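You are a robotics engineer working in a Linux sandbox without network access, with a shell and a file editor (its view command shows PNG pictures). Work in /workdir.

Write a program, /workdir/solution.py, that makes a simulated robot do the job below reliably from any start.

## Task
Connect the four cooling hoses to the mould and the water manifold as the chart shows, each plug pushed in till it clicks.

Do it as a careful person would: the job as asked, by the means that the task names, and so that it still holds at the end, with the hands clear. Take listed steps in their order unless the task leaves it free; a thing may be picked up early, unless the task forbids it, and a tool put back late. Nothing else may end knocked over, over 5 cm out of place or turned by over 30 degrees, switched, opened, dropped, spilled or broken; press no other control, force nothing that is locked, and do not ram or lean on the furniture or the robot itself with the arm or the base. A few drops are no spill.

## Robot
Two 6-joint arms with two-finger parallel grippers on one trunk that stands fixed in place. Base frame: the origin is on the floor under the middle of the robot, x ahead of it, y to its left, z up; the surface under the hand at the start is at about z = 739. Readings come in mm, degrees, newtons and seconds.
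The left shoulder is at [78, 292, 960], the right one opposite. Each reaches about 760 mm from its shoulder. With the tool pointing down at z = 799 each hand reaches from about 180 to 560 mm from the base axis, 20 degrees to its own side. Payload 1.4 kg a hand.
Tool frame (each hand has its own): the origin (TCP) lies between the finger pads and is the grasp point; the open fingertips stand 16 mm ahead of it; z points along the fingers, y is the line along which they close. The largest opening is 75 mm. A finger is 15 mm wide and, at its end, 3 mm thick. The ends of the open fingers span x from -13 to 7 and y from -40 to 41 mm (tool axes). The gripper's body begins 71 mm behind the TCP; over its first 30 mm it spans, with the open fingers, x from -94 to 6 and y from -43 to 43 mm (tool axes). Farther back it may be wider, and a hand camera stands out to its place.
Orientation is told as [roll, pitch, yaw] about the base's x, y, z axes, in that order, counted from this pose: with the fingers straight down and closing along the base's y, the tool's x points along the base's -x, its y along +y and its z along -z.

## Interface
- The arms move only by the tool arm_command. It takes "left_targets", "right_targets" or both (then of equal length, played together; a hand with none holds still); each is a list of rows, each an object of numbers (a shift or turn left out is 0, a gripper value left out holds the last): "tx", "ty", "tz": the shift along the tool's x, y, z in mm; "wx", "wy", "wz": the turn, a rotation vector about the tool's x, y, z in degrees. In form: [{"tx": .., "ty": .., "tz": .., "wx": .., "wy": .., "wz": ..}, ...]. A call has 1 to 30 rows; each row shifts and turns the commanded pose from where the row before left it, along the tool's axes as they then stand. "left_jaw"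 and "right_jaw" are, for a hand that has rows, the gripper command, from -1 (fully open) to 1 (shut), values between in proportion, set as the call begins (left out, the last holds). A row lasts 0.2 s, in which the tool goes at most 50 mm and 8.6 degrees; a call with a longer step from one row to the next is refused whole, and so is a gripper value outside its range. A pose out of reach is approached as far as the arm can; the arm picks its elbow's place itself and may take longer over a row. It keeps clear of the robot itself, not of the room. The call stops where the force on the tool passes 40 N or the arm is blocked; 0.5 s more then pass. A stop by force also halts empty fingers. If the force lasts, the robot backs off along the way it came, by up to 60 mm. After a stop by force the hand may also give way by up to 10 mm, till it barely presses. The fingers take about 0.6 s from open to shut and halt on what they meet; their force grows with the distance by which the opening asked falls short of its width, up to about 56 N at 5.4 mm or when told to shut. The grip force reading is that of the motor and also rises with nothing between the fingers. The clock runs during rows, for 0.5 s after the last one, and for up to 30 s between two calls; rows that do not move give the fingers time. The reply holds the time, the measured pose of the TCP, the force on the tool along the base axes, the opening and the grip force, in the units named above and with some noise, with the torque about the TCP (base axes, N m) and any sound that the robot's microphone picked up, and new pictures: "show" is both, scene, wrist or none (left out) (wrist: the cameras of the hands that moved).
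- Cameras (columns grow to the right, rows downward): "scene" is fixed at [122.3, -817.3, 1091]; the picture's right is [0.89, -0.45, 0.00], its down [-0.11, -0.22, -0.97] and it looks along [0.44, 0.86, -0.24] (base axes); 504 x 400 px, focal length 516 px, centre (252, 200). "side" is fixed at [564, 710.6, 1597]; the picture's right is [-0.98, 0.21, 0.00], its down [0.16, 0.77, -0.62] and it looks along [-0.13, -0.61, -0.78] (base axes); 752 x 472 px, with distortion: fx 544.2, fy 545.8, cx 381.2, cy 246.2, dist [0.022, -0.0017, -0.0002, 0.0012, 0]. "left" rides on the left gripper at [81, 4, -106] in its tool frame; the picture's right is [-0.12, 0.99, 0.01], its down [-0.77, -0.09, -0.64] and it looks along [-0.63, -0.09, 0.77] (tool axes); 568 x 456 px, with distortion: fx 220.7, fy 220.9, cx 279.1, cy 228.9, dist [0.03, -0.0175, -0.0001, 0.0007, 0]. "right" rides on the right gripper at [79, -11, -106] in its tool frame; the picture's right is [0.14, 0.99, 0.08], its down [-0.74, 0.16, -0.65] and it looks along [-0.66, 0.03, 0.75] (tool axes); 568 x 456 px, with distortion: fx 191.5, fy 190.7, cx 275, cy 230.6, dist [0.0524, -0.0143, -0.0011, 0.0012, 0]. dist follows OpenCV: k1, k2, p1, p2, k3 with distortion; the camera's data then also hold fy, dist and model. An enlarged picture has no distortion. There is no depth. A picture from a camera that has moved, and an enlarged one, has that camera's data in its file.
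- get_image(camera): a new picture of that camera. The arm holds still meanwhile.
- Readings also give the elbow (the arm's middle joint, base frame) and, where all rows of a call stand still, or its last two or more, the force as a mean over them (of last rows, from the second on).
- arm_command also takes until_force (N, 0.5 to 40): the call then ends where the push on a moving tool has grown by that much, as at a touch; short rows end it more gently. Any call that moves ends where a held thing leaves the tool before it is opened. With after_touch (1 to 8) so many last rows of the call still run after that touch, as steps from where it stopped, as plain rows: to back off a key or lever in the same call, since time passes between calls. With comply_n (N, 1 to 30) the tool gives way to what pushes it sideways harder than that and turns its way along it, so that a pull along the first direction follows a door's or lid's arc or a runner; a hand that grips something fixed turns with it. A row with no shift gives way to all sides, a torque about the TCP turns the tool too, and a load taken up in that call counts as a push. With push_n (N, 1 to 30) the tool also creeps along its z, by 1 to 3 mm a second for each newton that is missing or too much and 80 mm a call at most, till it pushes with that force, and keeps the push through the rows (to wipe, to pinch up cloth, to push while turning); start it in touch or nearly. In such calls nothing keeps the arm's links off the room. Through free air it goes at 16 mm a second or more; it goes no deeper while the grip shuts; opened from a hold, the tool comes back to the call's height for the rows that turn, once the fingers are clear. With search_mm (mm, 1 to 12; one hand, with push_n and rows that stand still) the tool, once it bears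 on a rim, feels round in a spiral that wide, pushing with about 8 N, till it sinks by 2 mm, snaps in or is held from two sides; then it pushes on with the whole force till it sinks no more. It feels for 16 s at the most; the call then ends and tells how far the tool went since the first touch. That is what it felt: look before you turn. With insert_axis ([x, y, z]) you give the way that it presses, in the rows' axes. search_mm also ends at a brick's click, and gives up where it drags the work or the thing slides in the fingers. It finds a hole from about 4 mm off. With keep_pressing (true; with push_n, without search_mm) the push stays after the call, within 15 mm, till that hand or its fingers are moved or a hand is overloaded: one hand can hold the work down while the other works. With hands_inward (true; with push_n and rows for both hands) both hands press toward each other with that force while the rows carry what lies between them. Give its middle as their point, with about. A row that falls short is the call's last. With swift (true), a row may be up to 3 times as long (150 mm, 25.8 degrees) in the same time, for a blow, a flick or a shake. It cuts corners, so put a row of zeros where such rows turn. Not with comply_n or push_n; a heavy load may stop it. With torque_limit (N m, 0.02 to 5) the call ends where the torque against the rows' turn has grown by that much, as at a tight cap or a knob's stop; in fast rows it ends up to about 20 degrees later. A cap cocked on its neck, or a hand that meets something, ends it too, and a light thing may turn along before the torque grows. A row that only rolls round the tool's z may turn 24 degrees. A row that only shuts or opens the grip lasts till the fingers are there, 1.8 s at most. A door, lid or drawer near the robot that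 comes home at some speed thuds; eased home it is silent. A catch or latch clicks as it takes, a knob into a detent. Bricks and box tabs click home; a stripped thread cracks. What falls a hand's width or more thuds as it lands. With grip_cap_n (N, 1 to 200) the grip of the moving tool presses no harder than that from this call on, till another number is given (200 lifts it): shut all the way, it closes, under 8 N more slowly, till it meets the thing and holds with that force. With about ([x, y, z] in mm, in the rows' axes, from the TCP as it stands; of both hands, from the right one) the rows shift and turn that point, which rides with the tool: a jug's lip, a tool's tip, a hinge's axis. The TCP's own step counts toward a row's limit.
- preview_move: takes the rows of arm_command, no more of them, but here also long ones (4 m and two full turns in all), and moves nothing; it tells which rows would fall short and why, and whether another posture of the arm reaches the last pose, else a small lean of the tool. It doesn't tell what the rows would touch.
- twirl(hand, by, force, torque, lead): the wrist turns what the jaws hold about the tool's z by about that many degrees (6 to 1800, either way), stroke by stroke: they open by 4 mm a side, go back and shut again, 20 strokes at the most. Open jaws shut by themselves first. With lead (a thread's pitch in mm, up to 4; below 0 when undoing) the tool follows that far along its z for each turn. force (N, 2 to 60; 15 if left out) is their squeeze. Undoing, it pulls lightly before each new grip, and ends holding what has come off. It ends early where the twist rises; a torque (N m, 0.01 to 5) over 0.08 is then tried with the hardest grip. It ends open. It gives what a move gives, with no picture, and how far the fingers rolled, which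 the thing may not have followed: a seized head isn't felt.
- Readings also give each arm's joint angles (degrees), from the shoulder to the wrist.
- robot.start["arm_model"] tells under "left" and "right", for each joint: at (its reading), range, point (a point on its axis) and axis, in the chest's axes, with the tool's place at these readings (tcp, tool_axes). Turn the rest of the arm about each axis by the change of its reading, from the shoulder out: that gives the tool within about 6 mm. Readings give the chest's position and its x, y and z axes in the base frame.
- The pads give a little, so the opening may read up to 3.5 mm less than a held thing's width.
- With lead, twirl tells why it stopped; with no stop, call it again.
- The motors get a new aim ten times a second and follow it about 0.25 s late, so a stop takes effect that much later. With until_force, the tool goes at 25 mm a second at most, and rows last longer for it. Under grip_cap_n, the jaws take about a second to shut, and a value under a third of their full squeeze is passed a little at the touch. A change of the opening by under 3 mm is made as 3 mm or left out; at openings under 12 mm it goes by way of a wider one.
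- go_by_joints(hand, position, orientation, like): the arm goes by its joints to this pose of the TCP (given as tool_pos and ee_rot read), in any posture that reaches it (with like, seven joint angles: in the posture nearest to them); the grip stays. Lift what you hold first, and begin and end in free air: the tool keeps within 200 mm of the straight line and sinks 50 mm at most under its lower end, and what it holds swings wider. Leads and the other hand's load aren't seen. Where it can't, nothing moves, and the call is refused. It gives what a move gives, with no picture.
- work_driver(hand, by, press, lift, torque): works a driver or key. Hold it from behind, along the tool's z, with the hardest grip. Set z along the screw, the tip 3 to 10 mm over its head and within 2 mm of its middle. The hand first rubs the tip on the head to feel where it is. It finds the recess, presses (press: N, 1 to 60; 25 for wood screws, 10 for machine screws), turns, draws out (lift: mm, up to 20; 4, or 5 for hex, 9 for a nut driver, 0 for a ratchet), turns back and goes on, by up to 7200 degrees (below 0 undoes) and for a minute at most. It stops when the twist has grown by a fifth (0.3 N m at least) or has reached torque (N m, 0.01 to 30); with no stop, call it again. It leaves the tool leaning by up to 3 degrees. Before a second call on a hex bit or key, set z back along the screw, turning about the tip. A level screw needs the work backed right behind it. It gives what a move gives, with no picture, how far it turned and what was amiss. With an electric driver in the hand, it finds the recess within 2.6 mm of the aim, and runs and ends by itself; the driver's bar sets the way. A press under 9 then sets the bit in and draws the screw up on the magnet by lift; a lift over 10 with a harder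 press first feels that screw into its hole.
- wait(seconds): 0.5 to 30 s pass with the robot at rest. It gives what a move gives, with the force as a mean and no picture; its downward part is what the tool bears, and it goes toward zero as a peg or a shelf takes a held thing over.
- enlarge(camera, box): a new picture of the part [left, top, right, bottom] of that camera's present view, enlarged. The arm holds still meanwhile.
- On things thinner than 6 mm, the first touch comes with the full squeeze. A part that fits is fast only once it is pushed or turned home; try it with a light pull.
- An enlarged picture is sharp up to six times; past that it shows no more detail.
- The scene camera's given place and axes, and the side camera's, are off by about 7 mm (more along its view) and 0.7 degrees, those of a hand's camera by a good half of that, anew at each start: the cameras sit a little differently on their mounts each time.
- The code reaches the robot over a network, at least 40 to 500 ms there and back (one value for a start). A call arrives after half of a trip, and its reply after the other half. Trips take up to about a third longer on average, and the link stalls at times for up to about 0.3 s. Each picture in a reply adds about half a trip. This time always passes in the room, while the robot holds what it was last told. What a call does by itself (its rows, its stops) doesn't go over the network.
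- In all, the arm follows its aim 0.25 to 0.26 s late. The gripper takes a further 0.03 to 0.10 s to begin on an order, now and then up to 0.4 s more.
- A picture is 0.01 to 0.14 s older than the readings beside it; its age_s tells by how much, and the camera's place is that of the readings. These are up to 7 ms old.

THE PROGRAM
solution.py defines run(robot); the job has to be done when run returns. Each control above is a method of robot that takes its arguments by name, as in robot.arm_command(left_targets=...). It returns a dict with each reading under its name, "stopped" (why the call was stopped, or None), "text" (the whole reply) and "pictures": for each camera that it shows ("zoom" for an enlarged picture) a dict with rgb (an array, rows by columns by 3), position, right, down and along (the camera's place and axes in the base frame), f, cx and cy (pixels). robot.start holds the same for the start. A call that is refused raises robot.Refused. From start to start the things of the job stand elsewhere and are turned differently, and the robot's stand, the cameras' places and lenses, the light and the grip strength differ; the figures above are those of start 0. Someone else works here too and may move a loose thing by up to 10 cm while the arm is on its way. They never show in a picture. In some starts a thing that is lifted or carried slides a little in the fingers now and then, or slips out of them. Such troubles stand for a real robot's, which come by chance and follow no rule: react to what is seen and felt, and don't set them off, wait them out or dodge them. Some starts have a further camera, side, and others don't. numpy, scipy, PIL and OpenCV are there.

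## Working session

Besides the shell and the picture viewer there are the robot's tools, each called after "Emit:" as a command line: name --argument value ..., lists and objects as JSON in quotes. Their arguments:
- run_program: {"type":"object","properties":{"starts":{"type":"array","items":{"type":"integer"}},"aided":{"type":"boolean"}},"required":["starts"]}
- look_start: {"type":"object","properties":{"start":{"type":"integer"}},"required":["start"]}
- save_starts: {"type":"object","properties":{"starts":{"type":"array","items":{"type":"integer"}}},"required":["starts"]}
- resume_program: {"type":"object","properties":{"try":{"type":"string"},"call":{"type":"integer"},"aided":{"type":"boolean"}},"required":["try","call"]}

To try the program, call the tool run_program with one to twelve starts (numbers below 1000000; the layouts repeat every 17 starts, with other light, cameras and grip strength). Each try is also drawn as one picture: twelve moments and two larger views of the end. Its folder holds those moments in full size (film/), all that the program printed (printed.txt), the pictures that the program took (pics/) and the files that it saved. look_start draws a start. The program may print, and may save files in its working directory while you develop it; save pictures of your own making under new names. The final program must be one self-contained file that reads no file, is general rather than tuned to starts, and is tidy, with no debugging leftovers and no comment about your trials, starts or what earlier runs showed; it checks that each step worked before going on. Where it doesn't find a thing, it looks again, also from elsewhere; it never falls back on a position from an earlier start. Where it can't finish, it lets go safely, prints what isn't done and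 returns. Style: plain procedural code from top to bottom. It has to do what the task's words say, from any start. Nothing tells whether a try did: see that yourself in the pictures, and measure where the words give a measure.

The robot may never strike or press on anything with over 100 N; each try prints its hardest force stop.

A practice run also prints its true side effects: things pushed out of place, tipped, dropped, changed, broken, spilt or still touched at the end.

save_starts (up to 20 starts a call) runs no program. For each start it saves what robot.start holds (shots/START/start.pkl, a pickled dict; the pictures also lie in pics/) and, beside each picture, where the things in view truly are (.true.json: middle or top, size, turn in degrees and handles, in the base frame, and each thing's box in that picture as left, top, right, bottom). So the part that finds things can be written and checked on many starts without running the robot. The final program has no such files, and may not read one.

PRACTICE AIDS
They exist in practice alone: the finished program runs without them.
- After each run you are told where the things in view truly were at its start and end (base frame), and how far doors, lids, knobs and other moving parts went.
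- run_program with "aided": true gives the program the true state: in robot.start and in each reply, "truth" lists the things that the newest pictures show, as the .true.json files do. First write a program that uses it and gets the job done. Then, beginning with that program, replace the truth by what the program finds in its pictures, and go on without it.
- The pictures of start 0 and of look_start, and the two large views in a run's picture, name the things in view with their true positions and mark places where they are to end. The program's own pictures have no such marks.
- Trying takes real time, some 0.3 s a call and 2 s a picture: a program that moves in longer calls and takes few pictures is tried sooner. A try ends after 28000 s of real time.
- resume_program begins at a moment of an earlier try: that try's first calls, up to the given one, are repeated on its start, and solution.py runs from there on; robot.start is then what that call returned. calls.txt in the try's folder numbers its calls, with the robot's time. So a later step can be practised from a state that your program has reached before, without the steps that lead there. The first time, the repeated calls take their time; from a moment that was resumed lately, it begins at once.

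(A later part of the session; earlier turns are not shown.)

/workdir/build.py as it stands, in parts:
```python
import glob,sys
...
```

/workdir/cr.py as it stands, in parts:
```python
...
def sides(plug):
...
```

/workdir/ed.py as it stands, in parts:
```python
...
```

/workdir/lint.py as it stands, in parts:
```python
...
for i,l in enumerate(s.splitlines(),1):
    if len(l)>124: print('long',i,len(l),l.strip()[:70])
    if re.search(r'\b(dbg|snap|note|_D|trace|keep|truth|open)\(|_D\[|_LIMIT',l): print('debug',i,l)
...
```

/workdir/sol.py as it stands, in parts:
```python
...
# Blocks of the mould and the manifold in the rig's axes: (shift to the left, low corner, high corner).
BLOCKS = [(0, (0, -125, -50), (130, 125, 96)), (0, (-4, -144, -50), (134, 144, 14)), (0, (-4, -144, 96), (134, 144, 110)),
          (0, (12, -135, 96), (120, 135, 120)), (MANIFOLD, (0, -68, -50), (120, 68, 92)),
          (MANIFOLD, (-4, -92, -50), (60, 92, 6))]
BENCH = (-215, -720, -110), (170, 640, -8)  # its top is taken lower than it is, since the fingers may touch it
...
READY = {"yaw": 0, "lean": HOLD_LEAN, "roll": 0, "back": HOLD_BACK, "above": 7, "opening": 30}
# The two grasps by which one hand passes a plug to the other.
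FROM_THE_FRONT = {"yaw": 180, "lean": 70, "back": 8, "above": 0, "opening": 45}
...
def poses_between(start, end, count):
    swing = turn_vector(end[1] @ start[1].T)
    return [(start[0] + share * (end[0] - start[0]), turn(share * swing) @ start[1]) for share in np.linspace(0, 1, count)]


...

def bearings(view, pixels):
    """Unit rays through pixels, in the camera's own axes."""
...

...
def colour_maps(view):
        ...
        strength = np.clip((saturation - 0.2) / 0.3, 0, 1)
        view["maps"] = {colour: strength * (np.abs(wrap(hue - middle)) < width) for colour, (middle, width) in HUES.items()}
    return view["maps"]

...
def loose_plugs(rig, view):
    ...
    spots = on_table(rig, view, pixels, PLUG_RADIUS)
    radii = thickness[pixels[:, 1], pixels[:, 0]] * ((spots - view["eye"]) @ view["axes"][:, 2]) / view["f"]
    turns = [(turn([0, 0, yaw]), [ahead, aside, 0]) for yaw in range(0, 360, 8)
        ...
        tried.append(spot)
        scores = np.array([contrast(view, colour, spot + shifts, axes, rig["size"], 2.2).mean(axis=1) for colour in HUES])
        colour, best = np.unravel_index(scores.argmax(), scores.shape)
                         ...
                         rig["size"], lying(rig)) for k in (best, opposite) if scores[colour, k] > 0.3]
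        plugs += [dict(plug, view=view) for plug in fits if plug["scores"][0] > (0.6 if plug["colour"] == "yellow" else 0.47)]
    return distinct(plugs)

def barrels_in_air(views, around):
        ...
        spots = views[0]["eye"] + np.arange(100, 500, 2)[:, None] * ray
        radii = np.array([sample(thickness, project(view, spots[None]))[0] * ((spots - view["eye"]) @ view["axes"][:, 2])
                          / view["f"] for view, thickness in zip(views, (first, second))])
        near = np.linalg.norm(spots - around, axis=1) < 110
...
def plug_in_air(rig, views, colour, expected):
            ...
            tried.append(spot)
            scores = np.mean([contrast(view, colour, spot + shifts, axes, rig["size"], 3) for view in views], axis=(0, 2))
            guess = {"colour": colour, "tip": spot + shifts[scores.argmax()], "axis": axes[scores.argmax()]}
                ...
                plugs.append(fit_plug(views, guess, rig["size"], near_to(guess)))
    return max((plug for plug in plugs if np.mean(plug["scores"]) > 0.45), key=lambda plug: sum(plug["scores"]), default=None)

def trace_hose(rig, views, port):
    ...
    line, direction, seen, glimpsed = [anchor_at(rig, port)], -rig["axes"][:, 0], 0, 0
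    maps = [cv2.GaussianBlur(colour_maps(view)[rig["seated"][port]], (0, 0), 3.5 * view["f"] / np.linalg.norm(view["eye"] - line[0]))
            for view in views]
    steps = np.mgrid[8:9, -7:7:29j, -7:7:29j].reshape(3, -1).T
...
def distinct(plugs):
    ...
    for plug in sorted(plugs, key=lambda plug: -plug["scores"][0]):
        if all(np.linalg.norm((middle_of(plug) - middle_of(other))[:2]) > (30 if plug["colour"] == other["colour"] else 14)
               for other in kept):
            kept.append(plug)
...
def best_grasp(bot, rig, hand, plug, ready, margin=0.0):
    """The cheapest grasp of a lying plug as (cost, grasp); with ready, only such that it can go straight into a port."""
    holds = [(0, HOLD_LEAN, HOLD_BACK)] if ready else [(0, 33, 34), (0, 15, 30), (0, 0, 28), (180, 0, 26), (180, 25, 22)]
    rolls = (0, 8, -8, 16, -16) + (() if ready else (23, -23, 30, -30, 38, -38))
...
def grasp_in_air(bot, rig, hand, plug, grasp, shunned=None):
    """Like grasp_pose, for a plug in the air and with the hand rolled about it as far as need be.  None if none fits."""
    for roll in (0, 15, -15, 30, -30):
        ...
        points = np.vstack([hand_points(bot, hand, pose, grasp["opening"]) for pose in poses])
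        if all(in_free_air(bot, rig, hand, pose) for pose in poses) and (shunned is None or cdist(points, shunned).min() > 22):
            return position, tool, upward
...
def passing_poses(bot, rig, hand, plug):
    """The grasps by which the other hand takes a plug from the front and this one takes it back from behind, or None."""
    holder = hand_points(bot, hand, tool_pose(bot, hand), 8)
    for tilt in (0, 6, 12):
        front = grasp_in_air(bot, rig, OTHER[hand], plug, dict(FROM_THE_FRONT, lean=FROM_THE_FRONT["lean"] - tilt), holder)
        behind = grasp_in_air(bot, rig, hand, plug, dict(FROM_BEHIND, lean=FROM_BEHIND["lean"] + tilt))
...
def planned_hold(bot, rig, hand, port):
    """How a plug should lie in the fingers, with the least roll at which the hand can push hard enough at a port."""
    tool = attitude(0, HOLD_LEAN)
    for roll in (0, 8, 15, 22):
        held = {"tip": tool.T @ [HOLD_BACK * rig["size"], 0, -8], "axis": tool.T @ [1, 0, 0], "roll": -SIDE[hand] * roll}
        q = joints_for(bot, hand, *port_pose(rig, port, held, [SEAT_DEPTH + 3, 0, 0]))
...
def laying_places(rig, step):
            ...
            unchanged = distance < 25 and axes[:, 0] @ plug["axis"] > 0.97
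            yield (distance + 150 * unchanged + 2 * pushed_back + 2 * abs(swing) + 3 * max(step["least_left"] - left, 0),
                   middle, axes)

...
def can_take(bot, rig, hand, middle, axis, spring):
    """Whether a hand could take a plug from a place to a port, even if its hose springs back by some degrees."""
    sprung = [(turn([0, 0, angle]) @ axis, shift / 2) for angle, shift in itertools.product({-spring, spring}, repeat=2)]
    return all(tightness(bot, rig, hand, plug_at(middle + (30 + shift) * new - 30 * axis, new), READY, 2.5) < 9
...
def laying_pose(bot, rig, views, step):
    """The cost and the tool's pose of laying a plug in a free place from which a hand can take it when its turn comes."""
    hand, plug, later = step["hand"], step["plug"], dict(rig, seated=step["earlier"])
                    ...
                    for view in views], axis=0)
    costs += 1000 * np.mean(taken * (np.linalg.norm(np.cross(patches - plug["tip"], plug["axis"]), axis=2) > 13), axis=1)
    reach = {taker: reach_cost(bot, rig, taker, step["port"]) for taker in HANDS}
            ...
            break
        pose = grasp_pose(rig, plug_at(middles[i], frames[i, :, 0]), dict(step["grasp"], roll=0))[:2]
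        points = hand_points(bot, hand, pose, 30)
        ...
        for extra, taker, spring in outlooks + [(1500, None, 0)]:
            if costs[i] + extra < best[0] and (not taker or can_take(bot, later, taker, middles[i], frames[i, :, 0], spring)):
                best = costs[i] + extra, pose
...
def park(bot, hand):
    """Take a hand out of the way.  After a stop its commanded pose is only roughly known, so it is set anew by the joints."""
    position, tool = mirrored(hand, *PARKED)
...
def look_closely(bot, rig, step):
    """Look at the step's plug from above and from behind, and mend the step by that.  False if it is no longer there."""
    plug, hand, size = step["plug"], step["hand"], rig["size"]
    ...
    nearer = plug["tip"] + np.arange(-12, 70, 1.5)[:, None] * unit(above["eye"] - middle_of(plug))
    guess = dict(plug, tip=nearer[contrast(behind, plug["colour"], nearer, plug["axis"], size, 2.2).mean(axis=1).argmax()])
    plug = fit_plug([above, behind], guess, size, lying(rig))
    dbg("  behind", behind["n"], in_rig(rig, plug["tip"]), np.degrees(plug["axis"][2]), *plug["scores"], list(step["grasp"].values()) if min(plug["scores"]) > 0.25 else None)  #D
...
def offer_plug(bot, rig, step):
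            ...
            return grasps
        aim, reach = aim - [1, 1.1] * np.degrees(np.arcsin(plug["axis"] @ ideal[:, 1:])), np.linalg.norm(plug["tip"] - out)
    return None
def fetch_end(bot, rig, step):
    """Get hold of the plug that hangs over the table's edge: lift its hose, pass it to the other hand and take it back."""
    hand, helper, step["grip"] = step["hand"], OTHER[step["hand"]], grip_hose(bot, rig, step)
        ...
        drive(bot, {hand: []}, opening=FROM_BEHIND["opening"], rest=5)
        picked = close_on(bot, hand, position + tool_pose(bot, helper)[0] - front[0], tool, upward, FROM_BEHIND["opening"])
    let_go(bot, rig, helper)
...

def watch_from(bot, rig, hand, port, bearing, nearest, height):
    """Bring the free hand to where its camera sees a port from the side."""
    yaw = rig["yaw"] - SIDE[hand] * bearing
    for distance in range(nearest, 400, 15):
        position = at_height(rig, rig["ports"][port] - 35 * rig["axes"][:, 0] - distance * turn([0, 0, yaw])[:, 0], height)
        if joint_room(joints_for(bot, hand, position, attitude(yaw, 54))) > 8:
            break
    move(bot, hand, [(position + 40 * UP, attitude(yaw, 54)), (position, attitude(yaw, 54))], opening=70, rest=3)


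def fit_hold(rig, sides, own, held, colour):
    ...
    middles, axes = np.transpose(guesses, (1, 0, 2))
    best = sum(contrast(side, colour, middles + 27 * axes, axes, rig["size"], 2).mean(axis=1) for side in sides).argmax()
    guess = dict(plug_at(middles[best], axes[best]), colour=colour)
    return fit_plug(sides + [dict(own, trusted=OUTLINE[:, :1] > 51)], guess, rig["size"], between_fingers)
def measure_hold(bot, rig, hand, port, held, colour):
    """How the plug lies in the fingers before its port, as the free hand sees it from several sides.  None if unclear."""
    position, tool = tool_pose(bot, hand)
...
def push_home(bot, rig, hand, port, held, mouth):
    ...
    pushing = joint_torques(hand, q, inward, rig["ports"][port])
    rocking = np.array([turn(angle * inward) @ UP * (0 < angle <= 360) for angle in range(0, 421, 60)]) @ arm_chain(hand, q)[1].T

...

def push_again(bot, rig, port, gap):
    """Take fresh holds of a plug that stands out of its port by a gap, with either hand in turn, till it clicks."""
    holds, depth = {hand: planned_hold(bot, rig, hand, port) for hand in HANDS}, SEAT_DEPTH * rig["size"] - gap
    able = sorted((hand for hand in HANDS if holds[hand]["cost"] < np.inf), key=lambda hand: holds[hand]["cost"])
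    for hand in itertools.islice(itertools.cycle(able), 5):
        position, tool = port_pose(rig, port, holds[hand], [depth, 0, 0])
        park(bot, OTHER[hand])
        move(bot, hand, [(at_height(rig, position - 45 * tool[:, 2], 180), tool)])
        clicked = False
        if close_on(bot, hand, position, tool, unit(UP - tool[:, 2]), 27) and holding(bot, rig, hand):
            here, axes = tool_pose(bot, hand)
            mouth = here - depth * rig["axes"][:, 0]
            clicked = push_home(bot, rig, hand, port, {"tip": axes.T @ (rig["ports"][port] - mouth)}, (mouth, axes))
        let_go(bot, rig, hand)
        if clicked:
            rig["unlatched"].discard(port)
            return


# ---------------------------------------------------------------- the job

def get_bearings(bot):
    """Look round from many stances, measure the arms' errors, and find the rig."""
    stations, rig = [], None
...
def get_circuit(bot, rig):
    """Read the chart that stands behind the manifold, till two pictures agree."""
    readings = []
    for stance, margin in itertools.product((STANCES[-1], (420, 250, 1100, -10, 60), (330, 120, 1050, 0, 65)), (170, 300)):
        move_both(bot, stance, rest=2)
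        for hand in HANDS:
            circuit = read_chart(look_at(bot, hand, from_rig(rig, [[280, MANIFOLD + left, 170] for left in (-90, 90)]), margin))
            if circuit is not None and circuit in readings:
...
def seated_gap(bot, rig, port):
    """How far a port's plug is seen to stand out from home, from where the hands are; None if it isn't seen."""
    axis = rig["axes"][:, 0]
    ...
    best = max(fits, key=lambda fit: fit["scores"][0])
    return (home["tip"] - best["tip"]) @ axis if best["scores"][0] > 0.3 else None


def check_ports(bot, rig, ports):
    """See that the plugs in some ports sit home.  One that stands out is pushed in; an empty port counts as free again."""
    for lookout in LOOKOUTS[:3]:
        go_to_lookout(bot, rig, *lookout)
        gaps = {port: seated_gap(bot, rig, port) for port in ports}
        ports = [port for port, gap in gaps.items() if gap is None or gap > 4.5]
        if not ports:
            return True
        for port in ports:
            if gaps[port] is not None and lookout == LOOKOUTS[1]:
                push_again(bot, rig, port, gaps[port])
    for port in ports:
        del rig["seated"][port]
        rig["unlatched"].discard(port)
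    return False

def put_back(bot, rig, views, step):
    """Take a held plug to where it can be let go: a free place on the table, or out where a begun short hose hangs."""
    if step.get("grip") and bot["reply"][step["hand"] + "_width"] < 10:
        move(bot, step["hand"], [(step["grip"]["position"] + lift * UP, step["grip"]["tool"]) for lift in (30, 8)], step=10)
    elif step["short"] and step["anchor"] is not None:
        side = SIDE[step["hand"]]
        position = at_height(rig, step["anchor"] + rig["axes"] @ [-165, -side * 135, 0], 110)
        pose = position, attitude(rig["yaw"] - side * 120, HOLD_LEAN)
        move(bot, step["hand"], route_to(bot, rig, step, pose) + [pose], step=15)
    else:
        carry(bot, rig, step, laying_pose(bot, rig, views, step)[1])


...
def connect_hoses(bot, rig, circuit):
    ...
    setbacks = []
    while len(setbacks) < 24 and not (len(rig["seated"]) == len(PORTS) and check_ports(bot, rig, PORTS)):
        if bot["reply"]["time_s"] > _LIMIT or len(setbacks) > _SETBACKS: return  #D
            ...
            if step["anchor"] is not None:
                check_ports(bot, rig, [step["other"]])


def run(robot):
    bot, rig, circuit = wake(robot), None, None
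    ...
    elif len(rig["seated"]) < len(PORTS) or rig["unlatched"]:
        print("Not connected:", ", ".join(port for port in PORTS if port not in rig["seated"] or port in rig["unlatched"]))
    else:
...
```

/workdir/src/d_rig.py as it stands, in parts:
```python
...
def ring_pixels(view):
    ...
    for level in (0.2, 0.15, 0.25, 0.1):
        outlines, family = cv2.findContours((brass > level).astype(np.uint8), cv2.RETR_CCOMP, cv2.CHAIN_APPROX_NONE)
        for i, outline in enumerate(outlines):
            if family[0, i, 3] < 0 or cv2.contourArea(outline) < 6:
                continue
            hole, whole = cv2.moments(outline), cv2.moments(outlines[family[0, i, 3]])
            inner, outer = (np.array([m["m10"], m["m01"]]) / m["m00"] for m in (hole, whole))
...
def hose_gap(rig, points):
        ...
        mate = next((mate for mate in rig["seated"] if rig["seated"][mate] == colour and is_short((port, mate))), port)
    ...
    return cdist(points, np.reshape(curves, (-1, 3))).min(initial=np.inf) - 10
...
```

```bash
cd /workdir && cat > e32.py <<'EOF'
from ed import *
sub('a_head','''BLOCKS = [(0, (0, -125, -50), (130, 125, 96)), (0, (-4, -144, -50), (134, 144, 14)), (0, (-4, -144, 96), (134, 144, 110)),
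          (0, (12, -135, 96), (120, 135, 120)), (MANIFOLD, (0, -68, -50), (120, 68, 92)),
          (MANIFOLD, (-4, -92, -50), (60, 92, 6))]''','''BLOCKS = [(0, (0, -125, -50), (130, 125, 96)), (0, (-4, -144, -50), (134, 144, 14)),
          (0, (-4, -144, 96), (134, 144, 110)), (0, (12, -135, 96), (120, 135, 120)),
          (MANIFOLD, (0, -68, -50), (120, 68, 92)), (MANIFOLD, (-4, -92, -50), (60, 92, 6))]''')
sub('b_kin','''    swing = turn_vector(end[1] @ start[1].T)
    return [(start[0] + share * (end[0] - start[0]), turn(share * swing) @ start[1]) for share in np.linspace(0, 1, count)]''','''    shift, swing = end[0] - start[0], turn_vector(end[1] @ start[1].T)
    return [(start[0] + share * shift, turn(share * swing) @ start[1]) for share in np.linspace(0, 1, count)]''')
sub('d_rig','''        curves.append(anchor_at(rig, port) + (3 - 2 * share) * share ** 2 * (rig["ports"][mate] - rig["ports"][port]) + bulge)''','''        across = (3 - 2 * share) * share ** 2 * (rig["ports"][mate] - rig["ports"][port])
        curves.append(anchor_at(rig, port) + across + bulge)''')
s=open('src/d_rig.py').read()
s=s.replace('outlines, family','contours, family').replace('for i, outline in enumerate(outlines)','for i, contour in enumerate(contours)').replace('contourArea(outline)','contourArea(contour)').replace('cv2.moments(outline), cv2.moments(outlines[','cv2.moments(contour), cv2.moments(contours[')
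open('src/d_rig.py','w').write(s)
sub('e_plug','''< width) for colour, (middle, width) in HUES.items()}''','''< width)
                        for colour, (middle, width) in HUES.items()}''')
sub('e_plug','''np.array([contrast(view, colour, spot + shifts, axes, rig["size"], 2.2).mean(axis=1) for colour in HUES])''','''np.mean([contrast(view, colour, spot + shifts, axes, rig["size"], 2.2) for colour in HUES], axis=2)''')
sub('e_plug','''        plugs += [dict(plug, view=view) for plug in fits if plug["scores"][0] > (0.6 if plug["colour"] == "yellow" else 0.47)]''','''        plugs += [dict(plug, view=view) for plug in fits
                  if plug["scores"][0] > (0.6 if plug["colour"] == "yellow" else 0.47)]''')
sub('e_plug','''        radii = np.array([sample(thickness, project(view, spots[None]))[0] * ((spots - view["eye"]) @ view["axes"][:, 2])
                          / view["f"] for view, thickness in zip(views, (first, second))])''','''        radii = np.array([sample(thickness, project(view, spots[None]))[0] * pixel_size(view, spots)
                          for view, thickness in zip(views, (first, second))])''')
sub('e_plug','''thickness[pixels[:, 1], pixels[:, 0]] * ((spots - view["eye"]) @ view["axes"][:, 2]) / view["f"]''','''thickness[pixels[:, 1], pixels[:, 0]] * pixel_size(view, spots)''')
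sub('b_kin','''def bearings(view, pixels):''','''def pixel_size(view, points):
    return (points - view["eye"]) @ view["axes"][:, 2] / view["f"]


def bearings(view, pixels):''')
sub('e_plug','''            scores = np.mean([contrast(view, colour, spot + shifts, axes, rig["size"], 3) for view in views], axis=(0, 2))''','''            contrasts = [contrast(view, colour, spot + shifts, axes, rig["size"], 3) for view in views]
            scores = np.mean(contrasts, axis=(0, 2))''')
sub('e_plug','''    return max((plug for plug in plugs if np.mean(plug["scores"]) > 0.45), key=lambda plug: sum(plug["scores"]), default=None)''','''    plugs = [plug for plug in plugs if np.mean(plug["scores"]) > 0.45]
    return max(plugs, key=lambda plug: sum(plug["scores"]), default=None)''')
sub('e_plug','''    maps = [cv2.GaussianBlur(colour_maps(view)[rig["seated"][port]], (0, 0), 3.5 * view["f"] / np.linalg.norm(view["eye"] - line[0]))
            for view in views]''','''    maps = [cv2.GaussianBlur(colour_maps(view)[rig["seated"][port]], (0, 0),
                             3.5 * view["f"] / np.linalg.norm(view["eye"] - line[0])) for view in views]''')
sub('e_plug','''        if all(np.linalg.norm((middle_of(plug) - middle_of(other))[:2]) > (30 if plug["colour"] == other["colour"] else 14)
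               for other in kept):''','''        gaps = [np.linalg.norm((middle_of(plug) - middle_of(other))[:2]) for other in kept]
        if all(gap > (30 if plug["colour"] == other["colour"] else 14) for gap, other in zip(gaps, kept)):''')
sub('f_plan','with ready, only such that it can go straight into a port.','with ready, only one that can take it to a port.')
sub('f_plan','''    holds = [(0, HOLD_LEAN, HOLD_BACK)] if ready else [(0, 33, 34), (0, 15, 30), (0, 0, 28), (180, 0, 26), (180, 25, 22)]''','''    holds = [(0, HOLD_LEAN, HOLD_BACK)] if ready else LAYING_HOLDS''')
sub('a_head','''# The two grasps by which''','''# Holds that do for laying a plug elsewhere: (yaw, lean, distance behind its tip).
LAYING_HOLDS = [(0, 33, 34), (0, 15, 30), (0, 0, 28), (180, 0, 26), (180, 25, 22)]
# The two grasps by which''')
sub('f_plan','Like grasp_pose, for a plug in the air and with the hand rolled about it as far as need be.  None if none fits.','Like grasp_pose, for a plug in the air, with the hand rolled about it as far as need be.  None if none fits.')
sub('f_plan','''        if all(in_free_air(bot, rig, hand, pose) for pose in poses) and (shunned is None or cdist(points, shunned).min() > 22):''','''        apart = shunned is None or cdist(points, shunned).min() > 22
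        if apart and all(in_free_air(bot, rig, hand, pose) for pose in poses):''')
sub('f_plan','The grasps by which the other hand takes a plug from the front and this one takes it back from behind, or None.','The grasps by which the other hand takes a plug from the front and this one retakes it from behind, or None.')
sub('f_plan','''    holder = hand_points(bot, hand, tool_pose(bot, hand), 8)''','''    helper, holder = OTHER[hand], hand_points(bot, hand, tool_pose(bot, hand), 8)''')
sub('f_plan','front = grasp_in_air(bot, rig, OTHER[hand], plug,','front = grasp_in_air(bot, rig, helper, plug,')
sub('f_plan','''    tool = attitude(0, HOLD_LEAN)
    for roll in (0, 8, 15, 22):
        held = {"tip": tool.T @ [HOLD_BACK * rig["size"], 0, -8], "axis": tool.T @ [1, 0, 0], "roll": -SIDE[hand] * roll}''','''    tip, axis = [[HOLD_BACK * rig["size"], 0, -8], [1, 0, 0]] @ attitude(0, HOLD_LEAN)
    for roll in (0, 8, 15, 22):
        held = {"tip": tip, "axis": axis, "roll": -SIDE[hand] * roll}''')
sub('f_plan','''            yield (distance + 150 * unchanged + 2 * pushed_back + 2 * abs(swing) + 3 * max(step["least_left"] - left, 0),
                   middle, axes)''','''            slack = max(step["least_left"] - left, 0)
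            yield distance + 150 * unchanged + 2 * pushed_back + 2 * abs(swing) + 3 * slack, middle, axes''')
sub('f_plan','''    sprung = [(turn([0, 0, angle]) @ axis, shift / 2) for angle, shift in itertools.product({-spring, spring}, repeat=2)]''','''    sprung = [(turn([0, 0, angle]) @ axis, shift / 2) for angle in {-spring, spring} for shift in {-spring, spring}]''')
sub('f_plan',"in a free place from which a hand can take it when its turn comes.","in a free place from which a hand can take it in its turn.")
sub('f_plan','''    costs += 1000 * np.mean(taken * (np.linalg.norm(np.cross(patches - plug["tip"], plug["axis"]), axis=2) > 13), axis=1)''','''    beside = np.linalg.norm(np.cross(patches - plug["tip"], plug["axis"]), axis=2) > 13
    costs += 1000 * np.mean(taken * beside, axis=1)''')
sub('f_plan','''        pose = grasp_pose(rig, plug_at(middles[i], frames[i, :, 0]), dict(step["grasp"], roll=0))[:2]''','''        middle, axis = middles[i], frames[i, :, 0]
        pose = grasp_pose(rig, plug_at(middle, axis), dict(step["grasp"], roll=0))[:2]''')
sub('f_plan','can_take(bot, later, taker, middles[i], frames[i, :, 0], spring)','can_take(bot, later, taker, middle, axis, spring)')
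sub('g_act','After a stop its commanded pose is only roughly known, so it is set anew by the joints.','After a stop its commanded pose is only roughly known, so it is set anew.')
sub('g_act',"and mend the step by that.  False if it is no longer there.","and mend the step by that.  False if it is gone.")
sub('g_act','''    guess = dict(plug, tip=nearer[contrast(behind, plug["colour"], nearer, plug["axis"], size, 2.2).mean(axis=1).argmax()])
    plug = fit_plug([above, behind], guess, size, lying(rig))''','''    best = contrast(behind, plug["colour"], nearer, plug["axis"], size, 2.2).mean(axis=1).argmax()
    plug = fit_plug([above, behind], dict(plug, tip=nearer[best]), size, lying(rig))''')
sub('g_act','''        aim, reach = aim - [1, 1.1] * np.degrees(np.arcsin(plug["axis"] @ ideal[:, 1:])), np.linalg.norm(plug["tip"] - out)''','''        aim = aim - [1, 1.1] * np.degrees(np.arcsin(plug["axis"] @ ideal[:, 1:]))
        reach = np.linalg.norm(plug["tip"] - out)''')
sub('g_act',"Get hold of the plug that hangs over the table's edge: lift its hose, pass it to the other hand and take it back.","Get the plug that hangs over the table's edge: lift its hose, pass it to the other hand and take it back.")
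sub('g_act','''        picked = close_on(bot, hand, position + tool_pose(bot, helper)[0] - front[0], tool, upward, FROM_BEHIND["opening"])''','''        shifted = position + tool_pose(bot, helper)[0] - front[0]
        picked = close_on(bot, hand, shifted, tool, upward, FROM_BEHIND["opening"])''')
func('g_act','watch_from','''def watch_from(bot, rig, hand, port, bearing, nearest, height):
    """Bring the free hand to where its camera sees a port from the side."""
    yaw, sight = rig["yaw"] - SIDE[hand] * bearing, rig["ports"][port] - 35 * rig["axes"][:, 0]
    tool = attitude(yaw, 54)
    for distance in range(nearest, 400, 15):
        position = at_height(rig, sight - distance * turn([0, 0, yaw])[:, 0], height)
        if joint_room(joints_for(bot, hand, position, tool)) > 8:
            break
    move(bot, hand, [(position + 40 * UP, tool), (position, tool)], opening=70, rest=3)
''')
sub('g_act','''    best = sum(contrast(side, colour, middles + 27 * axes, axes, rig["size"], 2).mean(axis=1) for side in sides).argmax()
    guess = dict(plug_at(middles[best], axes[best]), colour=colour)''','''    scores = sum(contrast(side, colour, middles + 27 * axes, axes, rig["size"], 2).mean(axis=1) for side in sides)
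    guess = dict(plug_at(*guesses[scores.argmax()]), colour=colour)''')
sub('g_act',"How the plug lies in the fingers before its port, as the free hand sees it from several sides.  None if unclear.","How the plug lies in the fingers before its port, as the free hand sees it from several sides, or None.")
sub('g_act','''    rocking = np.array([turn(angle * inward) @ UP * (0 < angle <= 360) for angle in range(0, 421, 60)]) @ arm_chain(hand, q)[1].T''','''    circle = [turn(angle * inward) @ UP * (0 < angle <= 360) for angle in range(0, 421, 60)]
    rocking = circle @ arm_chain(hand, q)[1].T''')
sub('z_run','''    readings = []
    for stance, margin in itertools.product((STANCES[-1], (420, 250, 1100, -10, 60), (330, 120, 1050, 0, 65)), (170, 300)):''','''    stances = STANCES[-1], (420, 250, 1100, -10, 60), (330, 120, 1050, 0, 65)
    behind, readings = from_rig(rig, [[280, MANIFOLD + left, 170] for left in (-90, 90)]), []
    for stance, margin in itertools.product(stances, (170, 300)):''')
sub('z_run','''look_at(bot, hand, from_rig(rig, [[280, MANIFOLD + left, 170] for left in (-90, 90)]), margin)''','''look_at(bot, hand, behind, margin)''')
sub('z_run',"an empty port counts as free again.","an empty port is free again.")
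func('z_run','put_back','''def put_back(bot, rig, views, step):
    """Take a held plug to where it can be let go: a free place on the table, or out where a begun short hose hangs."""
    hand, grip = step["hand"], step.get("grip")
    if grip and bot["reply"][hand + "_width"] < 10:
        move(bot, hand, [(grip["position"] + lift * UP, grip["tool"]) for lift in (30, 8)], step=10)
    elif step["short"] and step["anchor"] is not None:
        position = at_height(rig, step["anchor"] + rig["axes"] @ [-165, -SIDE[hand] * 135, 0], 110)
        pose = position, attitude(rig["yaw"] - SIDE[hand] * 120, HOLD_LEAN)
        move(bot, hand, route_to(bot, rig, step, pose) + [pose], step=15)
    else:
        carry(bot, rig, step, laying_pose(bot, rig, views, step)[1])
''')
sub('z_run','''        print("Not connected:", ", ".join(port for port in PORTS if port not in rig["seated"] or port in rig["unlatched"]))''','''        print("Ports not connected:", *(port for port in PORTS if port not in rig["seated"].keys() - rig["unlatched"]))''')
EOF
python3 e32.py && python3 build.py final && sed -i 's/len(l)>124/len(l)>120/' lint.py && python3 lint.py; cat > sg.py <<'EOF'
import glob,ast,collections
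D=collections.defaultdict(list)
for d in glob.glob('runs/028_*')+glob.glob('runs/03[01]_*'):
    for l in open(d+'/log.txt'):
        if l.startswith('  seated'):
            w=l.split(None,2); D[w[1]].append(max(ast.literal_eval(w[2]))+(d[5:],))
for k,v in D.items(): print(k,len(v),'low',sorted(v)[:3],'gap',sorted(v,key=lambda x:-x[1])[:3])
EOF
python3 sg.py
```

```text
1644 lines
debug 88     return axis * np.degrees(np.arctan2(sine, (np.trace(matrix) - 1) / 2)) / max(sine, 1e-12)
debug 387     agreement = max(np.trace(found.T @ expected_turn) for found in cv2.decomposeEssentialMat(essential[:3])[:2])
unused ['run']
run UNDEFINED {'refusal'}
blank runs 0 0
1 34 low [(0.75, -0.2, '031_start60'), (0.75, 0.0, '028_start34'), (0.77, -0.0, '030_start69')] gap [(0.78, 0.9, '030_start65'), (0.78, 0.8, '030_start46'), (0.77, 0.8, '031_start68')]
4 34 low [(0.56, 0.5, '031_start68'), (0.62, 2.3, '028_start37'), (0.71, 2.3, '031_start60')] gap [(0.79, 3.7, '030_start65'), (0.76, 3.0, '030_start48'), (0.79, 2.8, '028_start27')]
2 35 low [(0.52, -2.9, '030_start48'), (0.56, -1.2, '030_start44'), (0.56, 0.3, '031_start61')] gap [(0.62, 1.5, '028_start32'), (0.8, 0.8, '031_start59'), (0.8, 0.8, '031_start68')]
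5 36 low [(0.72, 1.6, '028_start26'), (0.73, 2.1, '028_start21'), (0.74, 1.4, '031_start55')] gap [(0.79, 3.8, '030_start65'), (0.8, 3.7, '028_start27'), (0.78, 3.5, '030_start48')]
3 41 low [(0.72, 1.2, '031_start59'), (0.74, -2.5, '030_start67'), (0.74, 0.0, '030_start46')] gap [(0.74, 2.1, '028_start23'), (0.8, 1.9, '030_start65'), (0.72, 1.2, '031_start59')]
6 34 low [(0.71, 2.0, '028_start23'), (0.72, 2.2, '030_start52'), (0.73, 3.3, '028_start41')] gap [(0.78, 4.3, '030_start65'), (0.73, 3.3, '028_start41'), (0.77, 3.2, '028_start27')]
FLOW 35 low [(0.57, 1.6, '031_start61'), (0.6, -0.5, '028_start21'), (0.6, 1.2, '028_start34')] gap [(0.65, 2.6, '030_start65'), (0.61, 2.1, '028_start27'), (0.71, 2.1, '030_start64')]
RETURN 47 low [(0.47, 0.9, '030_start46'), (0.52, 0.6, '028_start34'), (0.53, 0.4, '031_start53')] gap [(0.66, 2.5, '030_start48'), (0.59, 1.9, '031_start54'), (0.68, 1.8, '028_start36')]
```

```bash
cd /workdir && cat > e33.py <<'EOF'
from ed import *
sub('z_run',"from where the hands are; None if it isn't seen.","from where the hands are; infinite if it isn't seen.")
sub('z_run','''@ axis if best["scores"][0] > 0.3 else None''','''@ axis if best["scores"][0] > 0.3 else np.inf''')
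func('z_run','check_ports','''def check_ports(bot, rig, ports):
    """See that the plugs in some ports sit home.  One that stands out is pushed in; an empty port is free again."""
    gaps = dict.fromkeys(ports, np.inf)
    for lookout in LOOKOUTS[:3]:
        go_to_lookout(bot, rig, *lookout)
        gaps = {port: min(gap, seated_gap(bot, rig, port)) for port, gap in gaps.items()}
        gaps = {port: gap for port, gap in gaps.items() if gap > 5}
        if not gaps:
            return
    for port, gap in gaps.items():
        if gap == np.inf or not push_again(bot, rig, port, gap):
            del rig["seated"][port]
            rig["unlatched"].discard(port)
''')
func('g_act','push_again','''def push_again(bot, rig, port, gap):
    """Take fresh holds of a plug that stands out of its port by a gap, with either hand in turn, till it clicks.

    False if no plug is felt there.
    """
    holds, depth = {hand: planned_hold(bot, rig, hand, port) for hand in HANDS}, SEAT_DEPTH * rig["size"] - gap
    able = sorted((hand for hand in HANDS if holds[hand]["cost"] < np.inf), key=lambda hand: holds[hand]["cost"])
    felt = False
    rig["unlatched"].add(port)
    for hand in itertools.islice(itertools.cycle(able), 5):
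        position, tool = port_pose(rig, port, holds[hand], [depth, 0, 0])
        park(bot, OTHER[hand])
        move(bot, hand, [(at_height(rig, position - 45 * tool[:, 2], 180), tool)])
        if close_on(bot, hand, position, tool, unit(UP - tool[:, 2]), 27) and holding(bot, rig, hand):
            felt, (here, axes) = True, tool_pose(bot, hand)
            mouth = here - depth * rig["axes"][:, 0]
            if push_home(bot, rig, hand, port, {"tip": axes.T @ (rig["ports"][port] - mouth)}, (mouth, axes)):
                rig["unlatched"].remove(port)
        let_go(bot, rig, hand)
        if port not in rig["unlatched"]:
            break
    return felt
''')
sub('z_run','''    while len(setbacks) < 24 and not (len(rig["seated"]) == len(PORTS) and check_ports(bot, rig, PORTS)):''','''    while len(setbacks) < 24 and len(rig["seated"]) < len(PORTS):''')
sub('z_run','''                check_ports(bot, rig, [step["other"]])
''','''                check_ports(bot, rig, [step["other"]])
        elif len(rig["seated"]) == len(PORTS):
            check_ports(bot, rig, PORTS)
''')
EOF
python3 e33.py && python3 build.py final && python3 lint.py && python3 - <<'EOF'
import importlib.util,sys,glob,types,numpy as np
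sys.path.insert(0,'/workdir')
from dv import *
old=types.ModuleType('old'); exec(''.join(open(f).read() for f in sorted(glob.glob('/workdir/old/src031/*.py')))+open('/workdir/devtail.py').read(),old.__dict__); old._D['f']=sys.stdout
bot,V,L=load('031_start66');rig=dict(L['notes']['rig'],seated={},handled=set())
circuit={"green": ["5", "3"], "yellow": ["2", "6"], "red": ["4", "RETURN"], "blue": ["1", "FLOW"]}
for m in (old,sol):
    ps=m.distinct(sum((m.loose_plugs(rig,v) for v in V[50:54]),[]))
    print([round(float(p['tip'].sum()),2) for p in ps]); m.choose_step(bot,rig,circuit,V[50:54],ps,[]); print(m.planned_hold(bot,rig,'right','5'))
EOF
```

```text
1649 lines
debug 88     return axis * np.degrees(np.arctan2(sine, (np.trace(matrix) - 1) / 2)) / max(sine, 1e-12)
debug 387     agreement = max(np.trace(found.T @ expected_turn) for found in cv2.decomposeEssentialMat(essential[:3])[:2])
unused ['run']
run UNDEFINED {'refusal'}
blank runs 0 0
[1444.28, 813.27, 886.71, 914.89, 1627.66, 1280.9, 1353.99, 1453.66]
options [(-7, '1', 'l', False, 263), (4, '2', 'l', True, 35), (11, '2', 'l', False, 305), (14, '6', 'l', True, 35), (15, '2', 'l', False, 35), (20, '6', 'l', False, 305)]
  lay 1 l [-206.4  262.8    9.3] (86, array([-120. ,  262.8,    9.7]), 93, 'left', 16)
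{'tip': array([-32.9,   0. ,  32.8]), 'axis': array([-0.8,  0. ,  0.6]), 'roll': 0, 'cost': np.float64(3.44460734941528)}
[1444.28, 813.27, 886.71, 914.89, 1627.66, 1280.9, 1353.99, 1453.66]
options [(-7, '1', 'l', False, 263), (4, '2', 'l', True, 35), (11, '2', 'l', False, 305), (14, '6', 'l', True, 35), (15, '2', 'l', False, 35), (20, '6', 'l', False, 305)]
  lay 1 l [-206.4  262.8    9.3] (86, array([-120. ,  262.8,    9.7]), 93, 'left', 16)
{'tip': array([-32.9,   0. ,  32.8]), 'axis': array([-0.8,  0. ,  0.6]), 'roll': 0, 'cost': np.float64(3.44460734941528)}
```

```bash
cd /workdir && cp -r src old/src033 && cp solution.py old/solution033.py && md5sum solution.py
```

```text
5ff8bb24320bd0564e362f908c8870f7  solution.py
```

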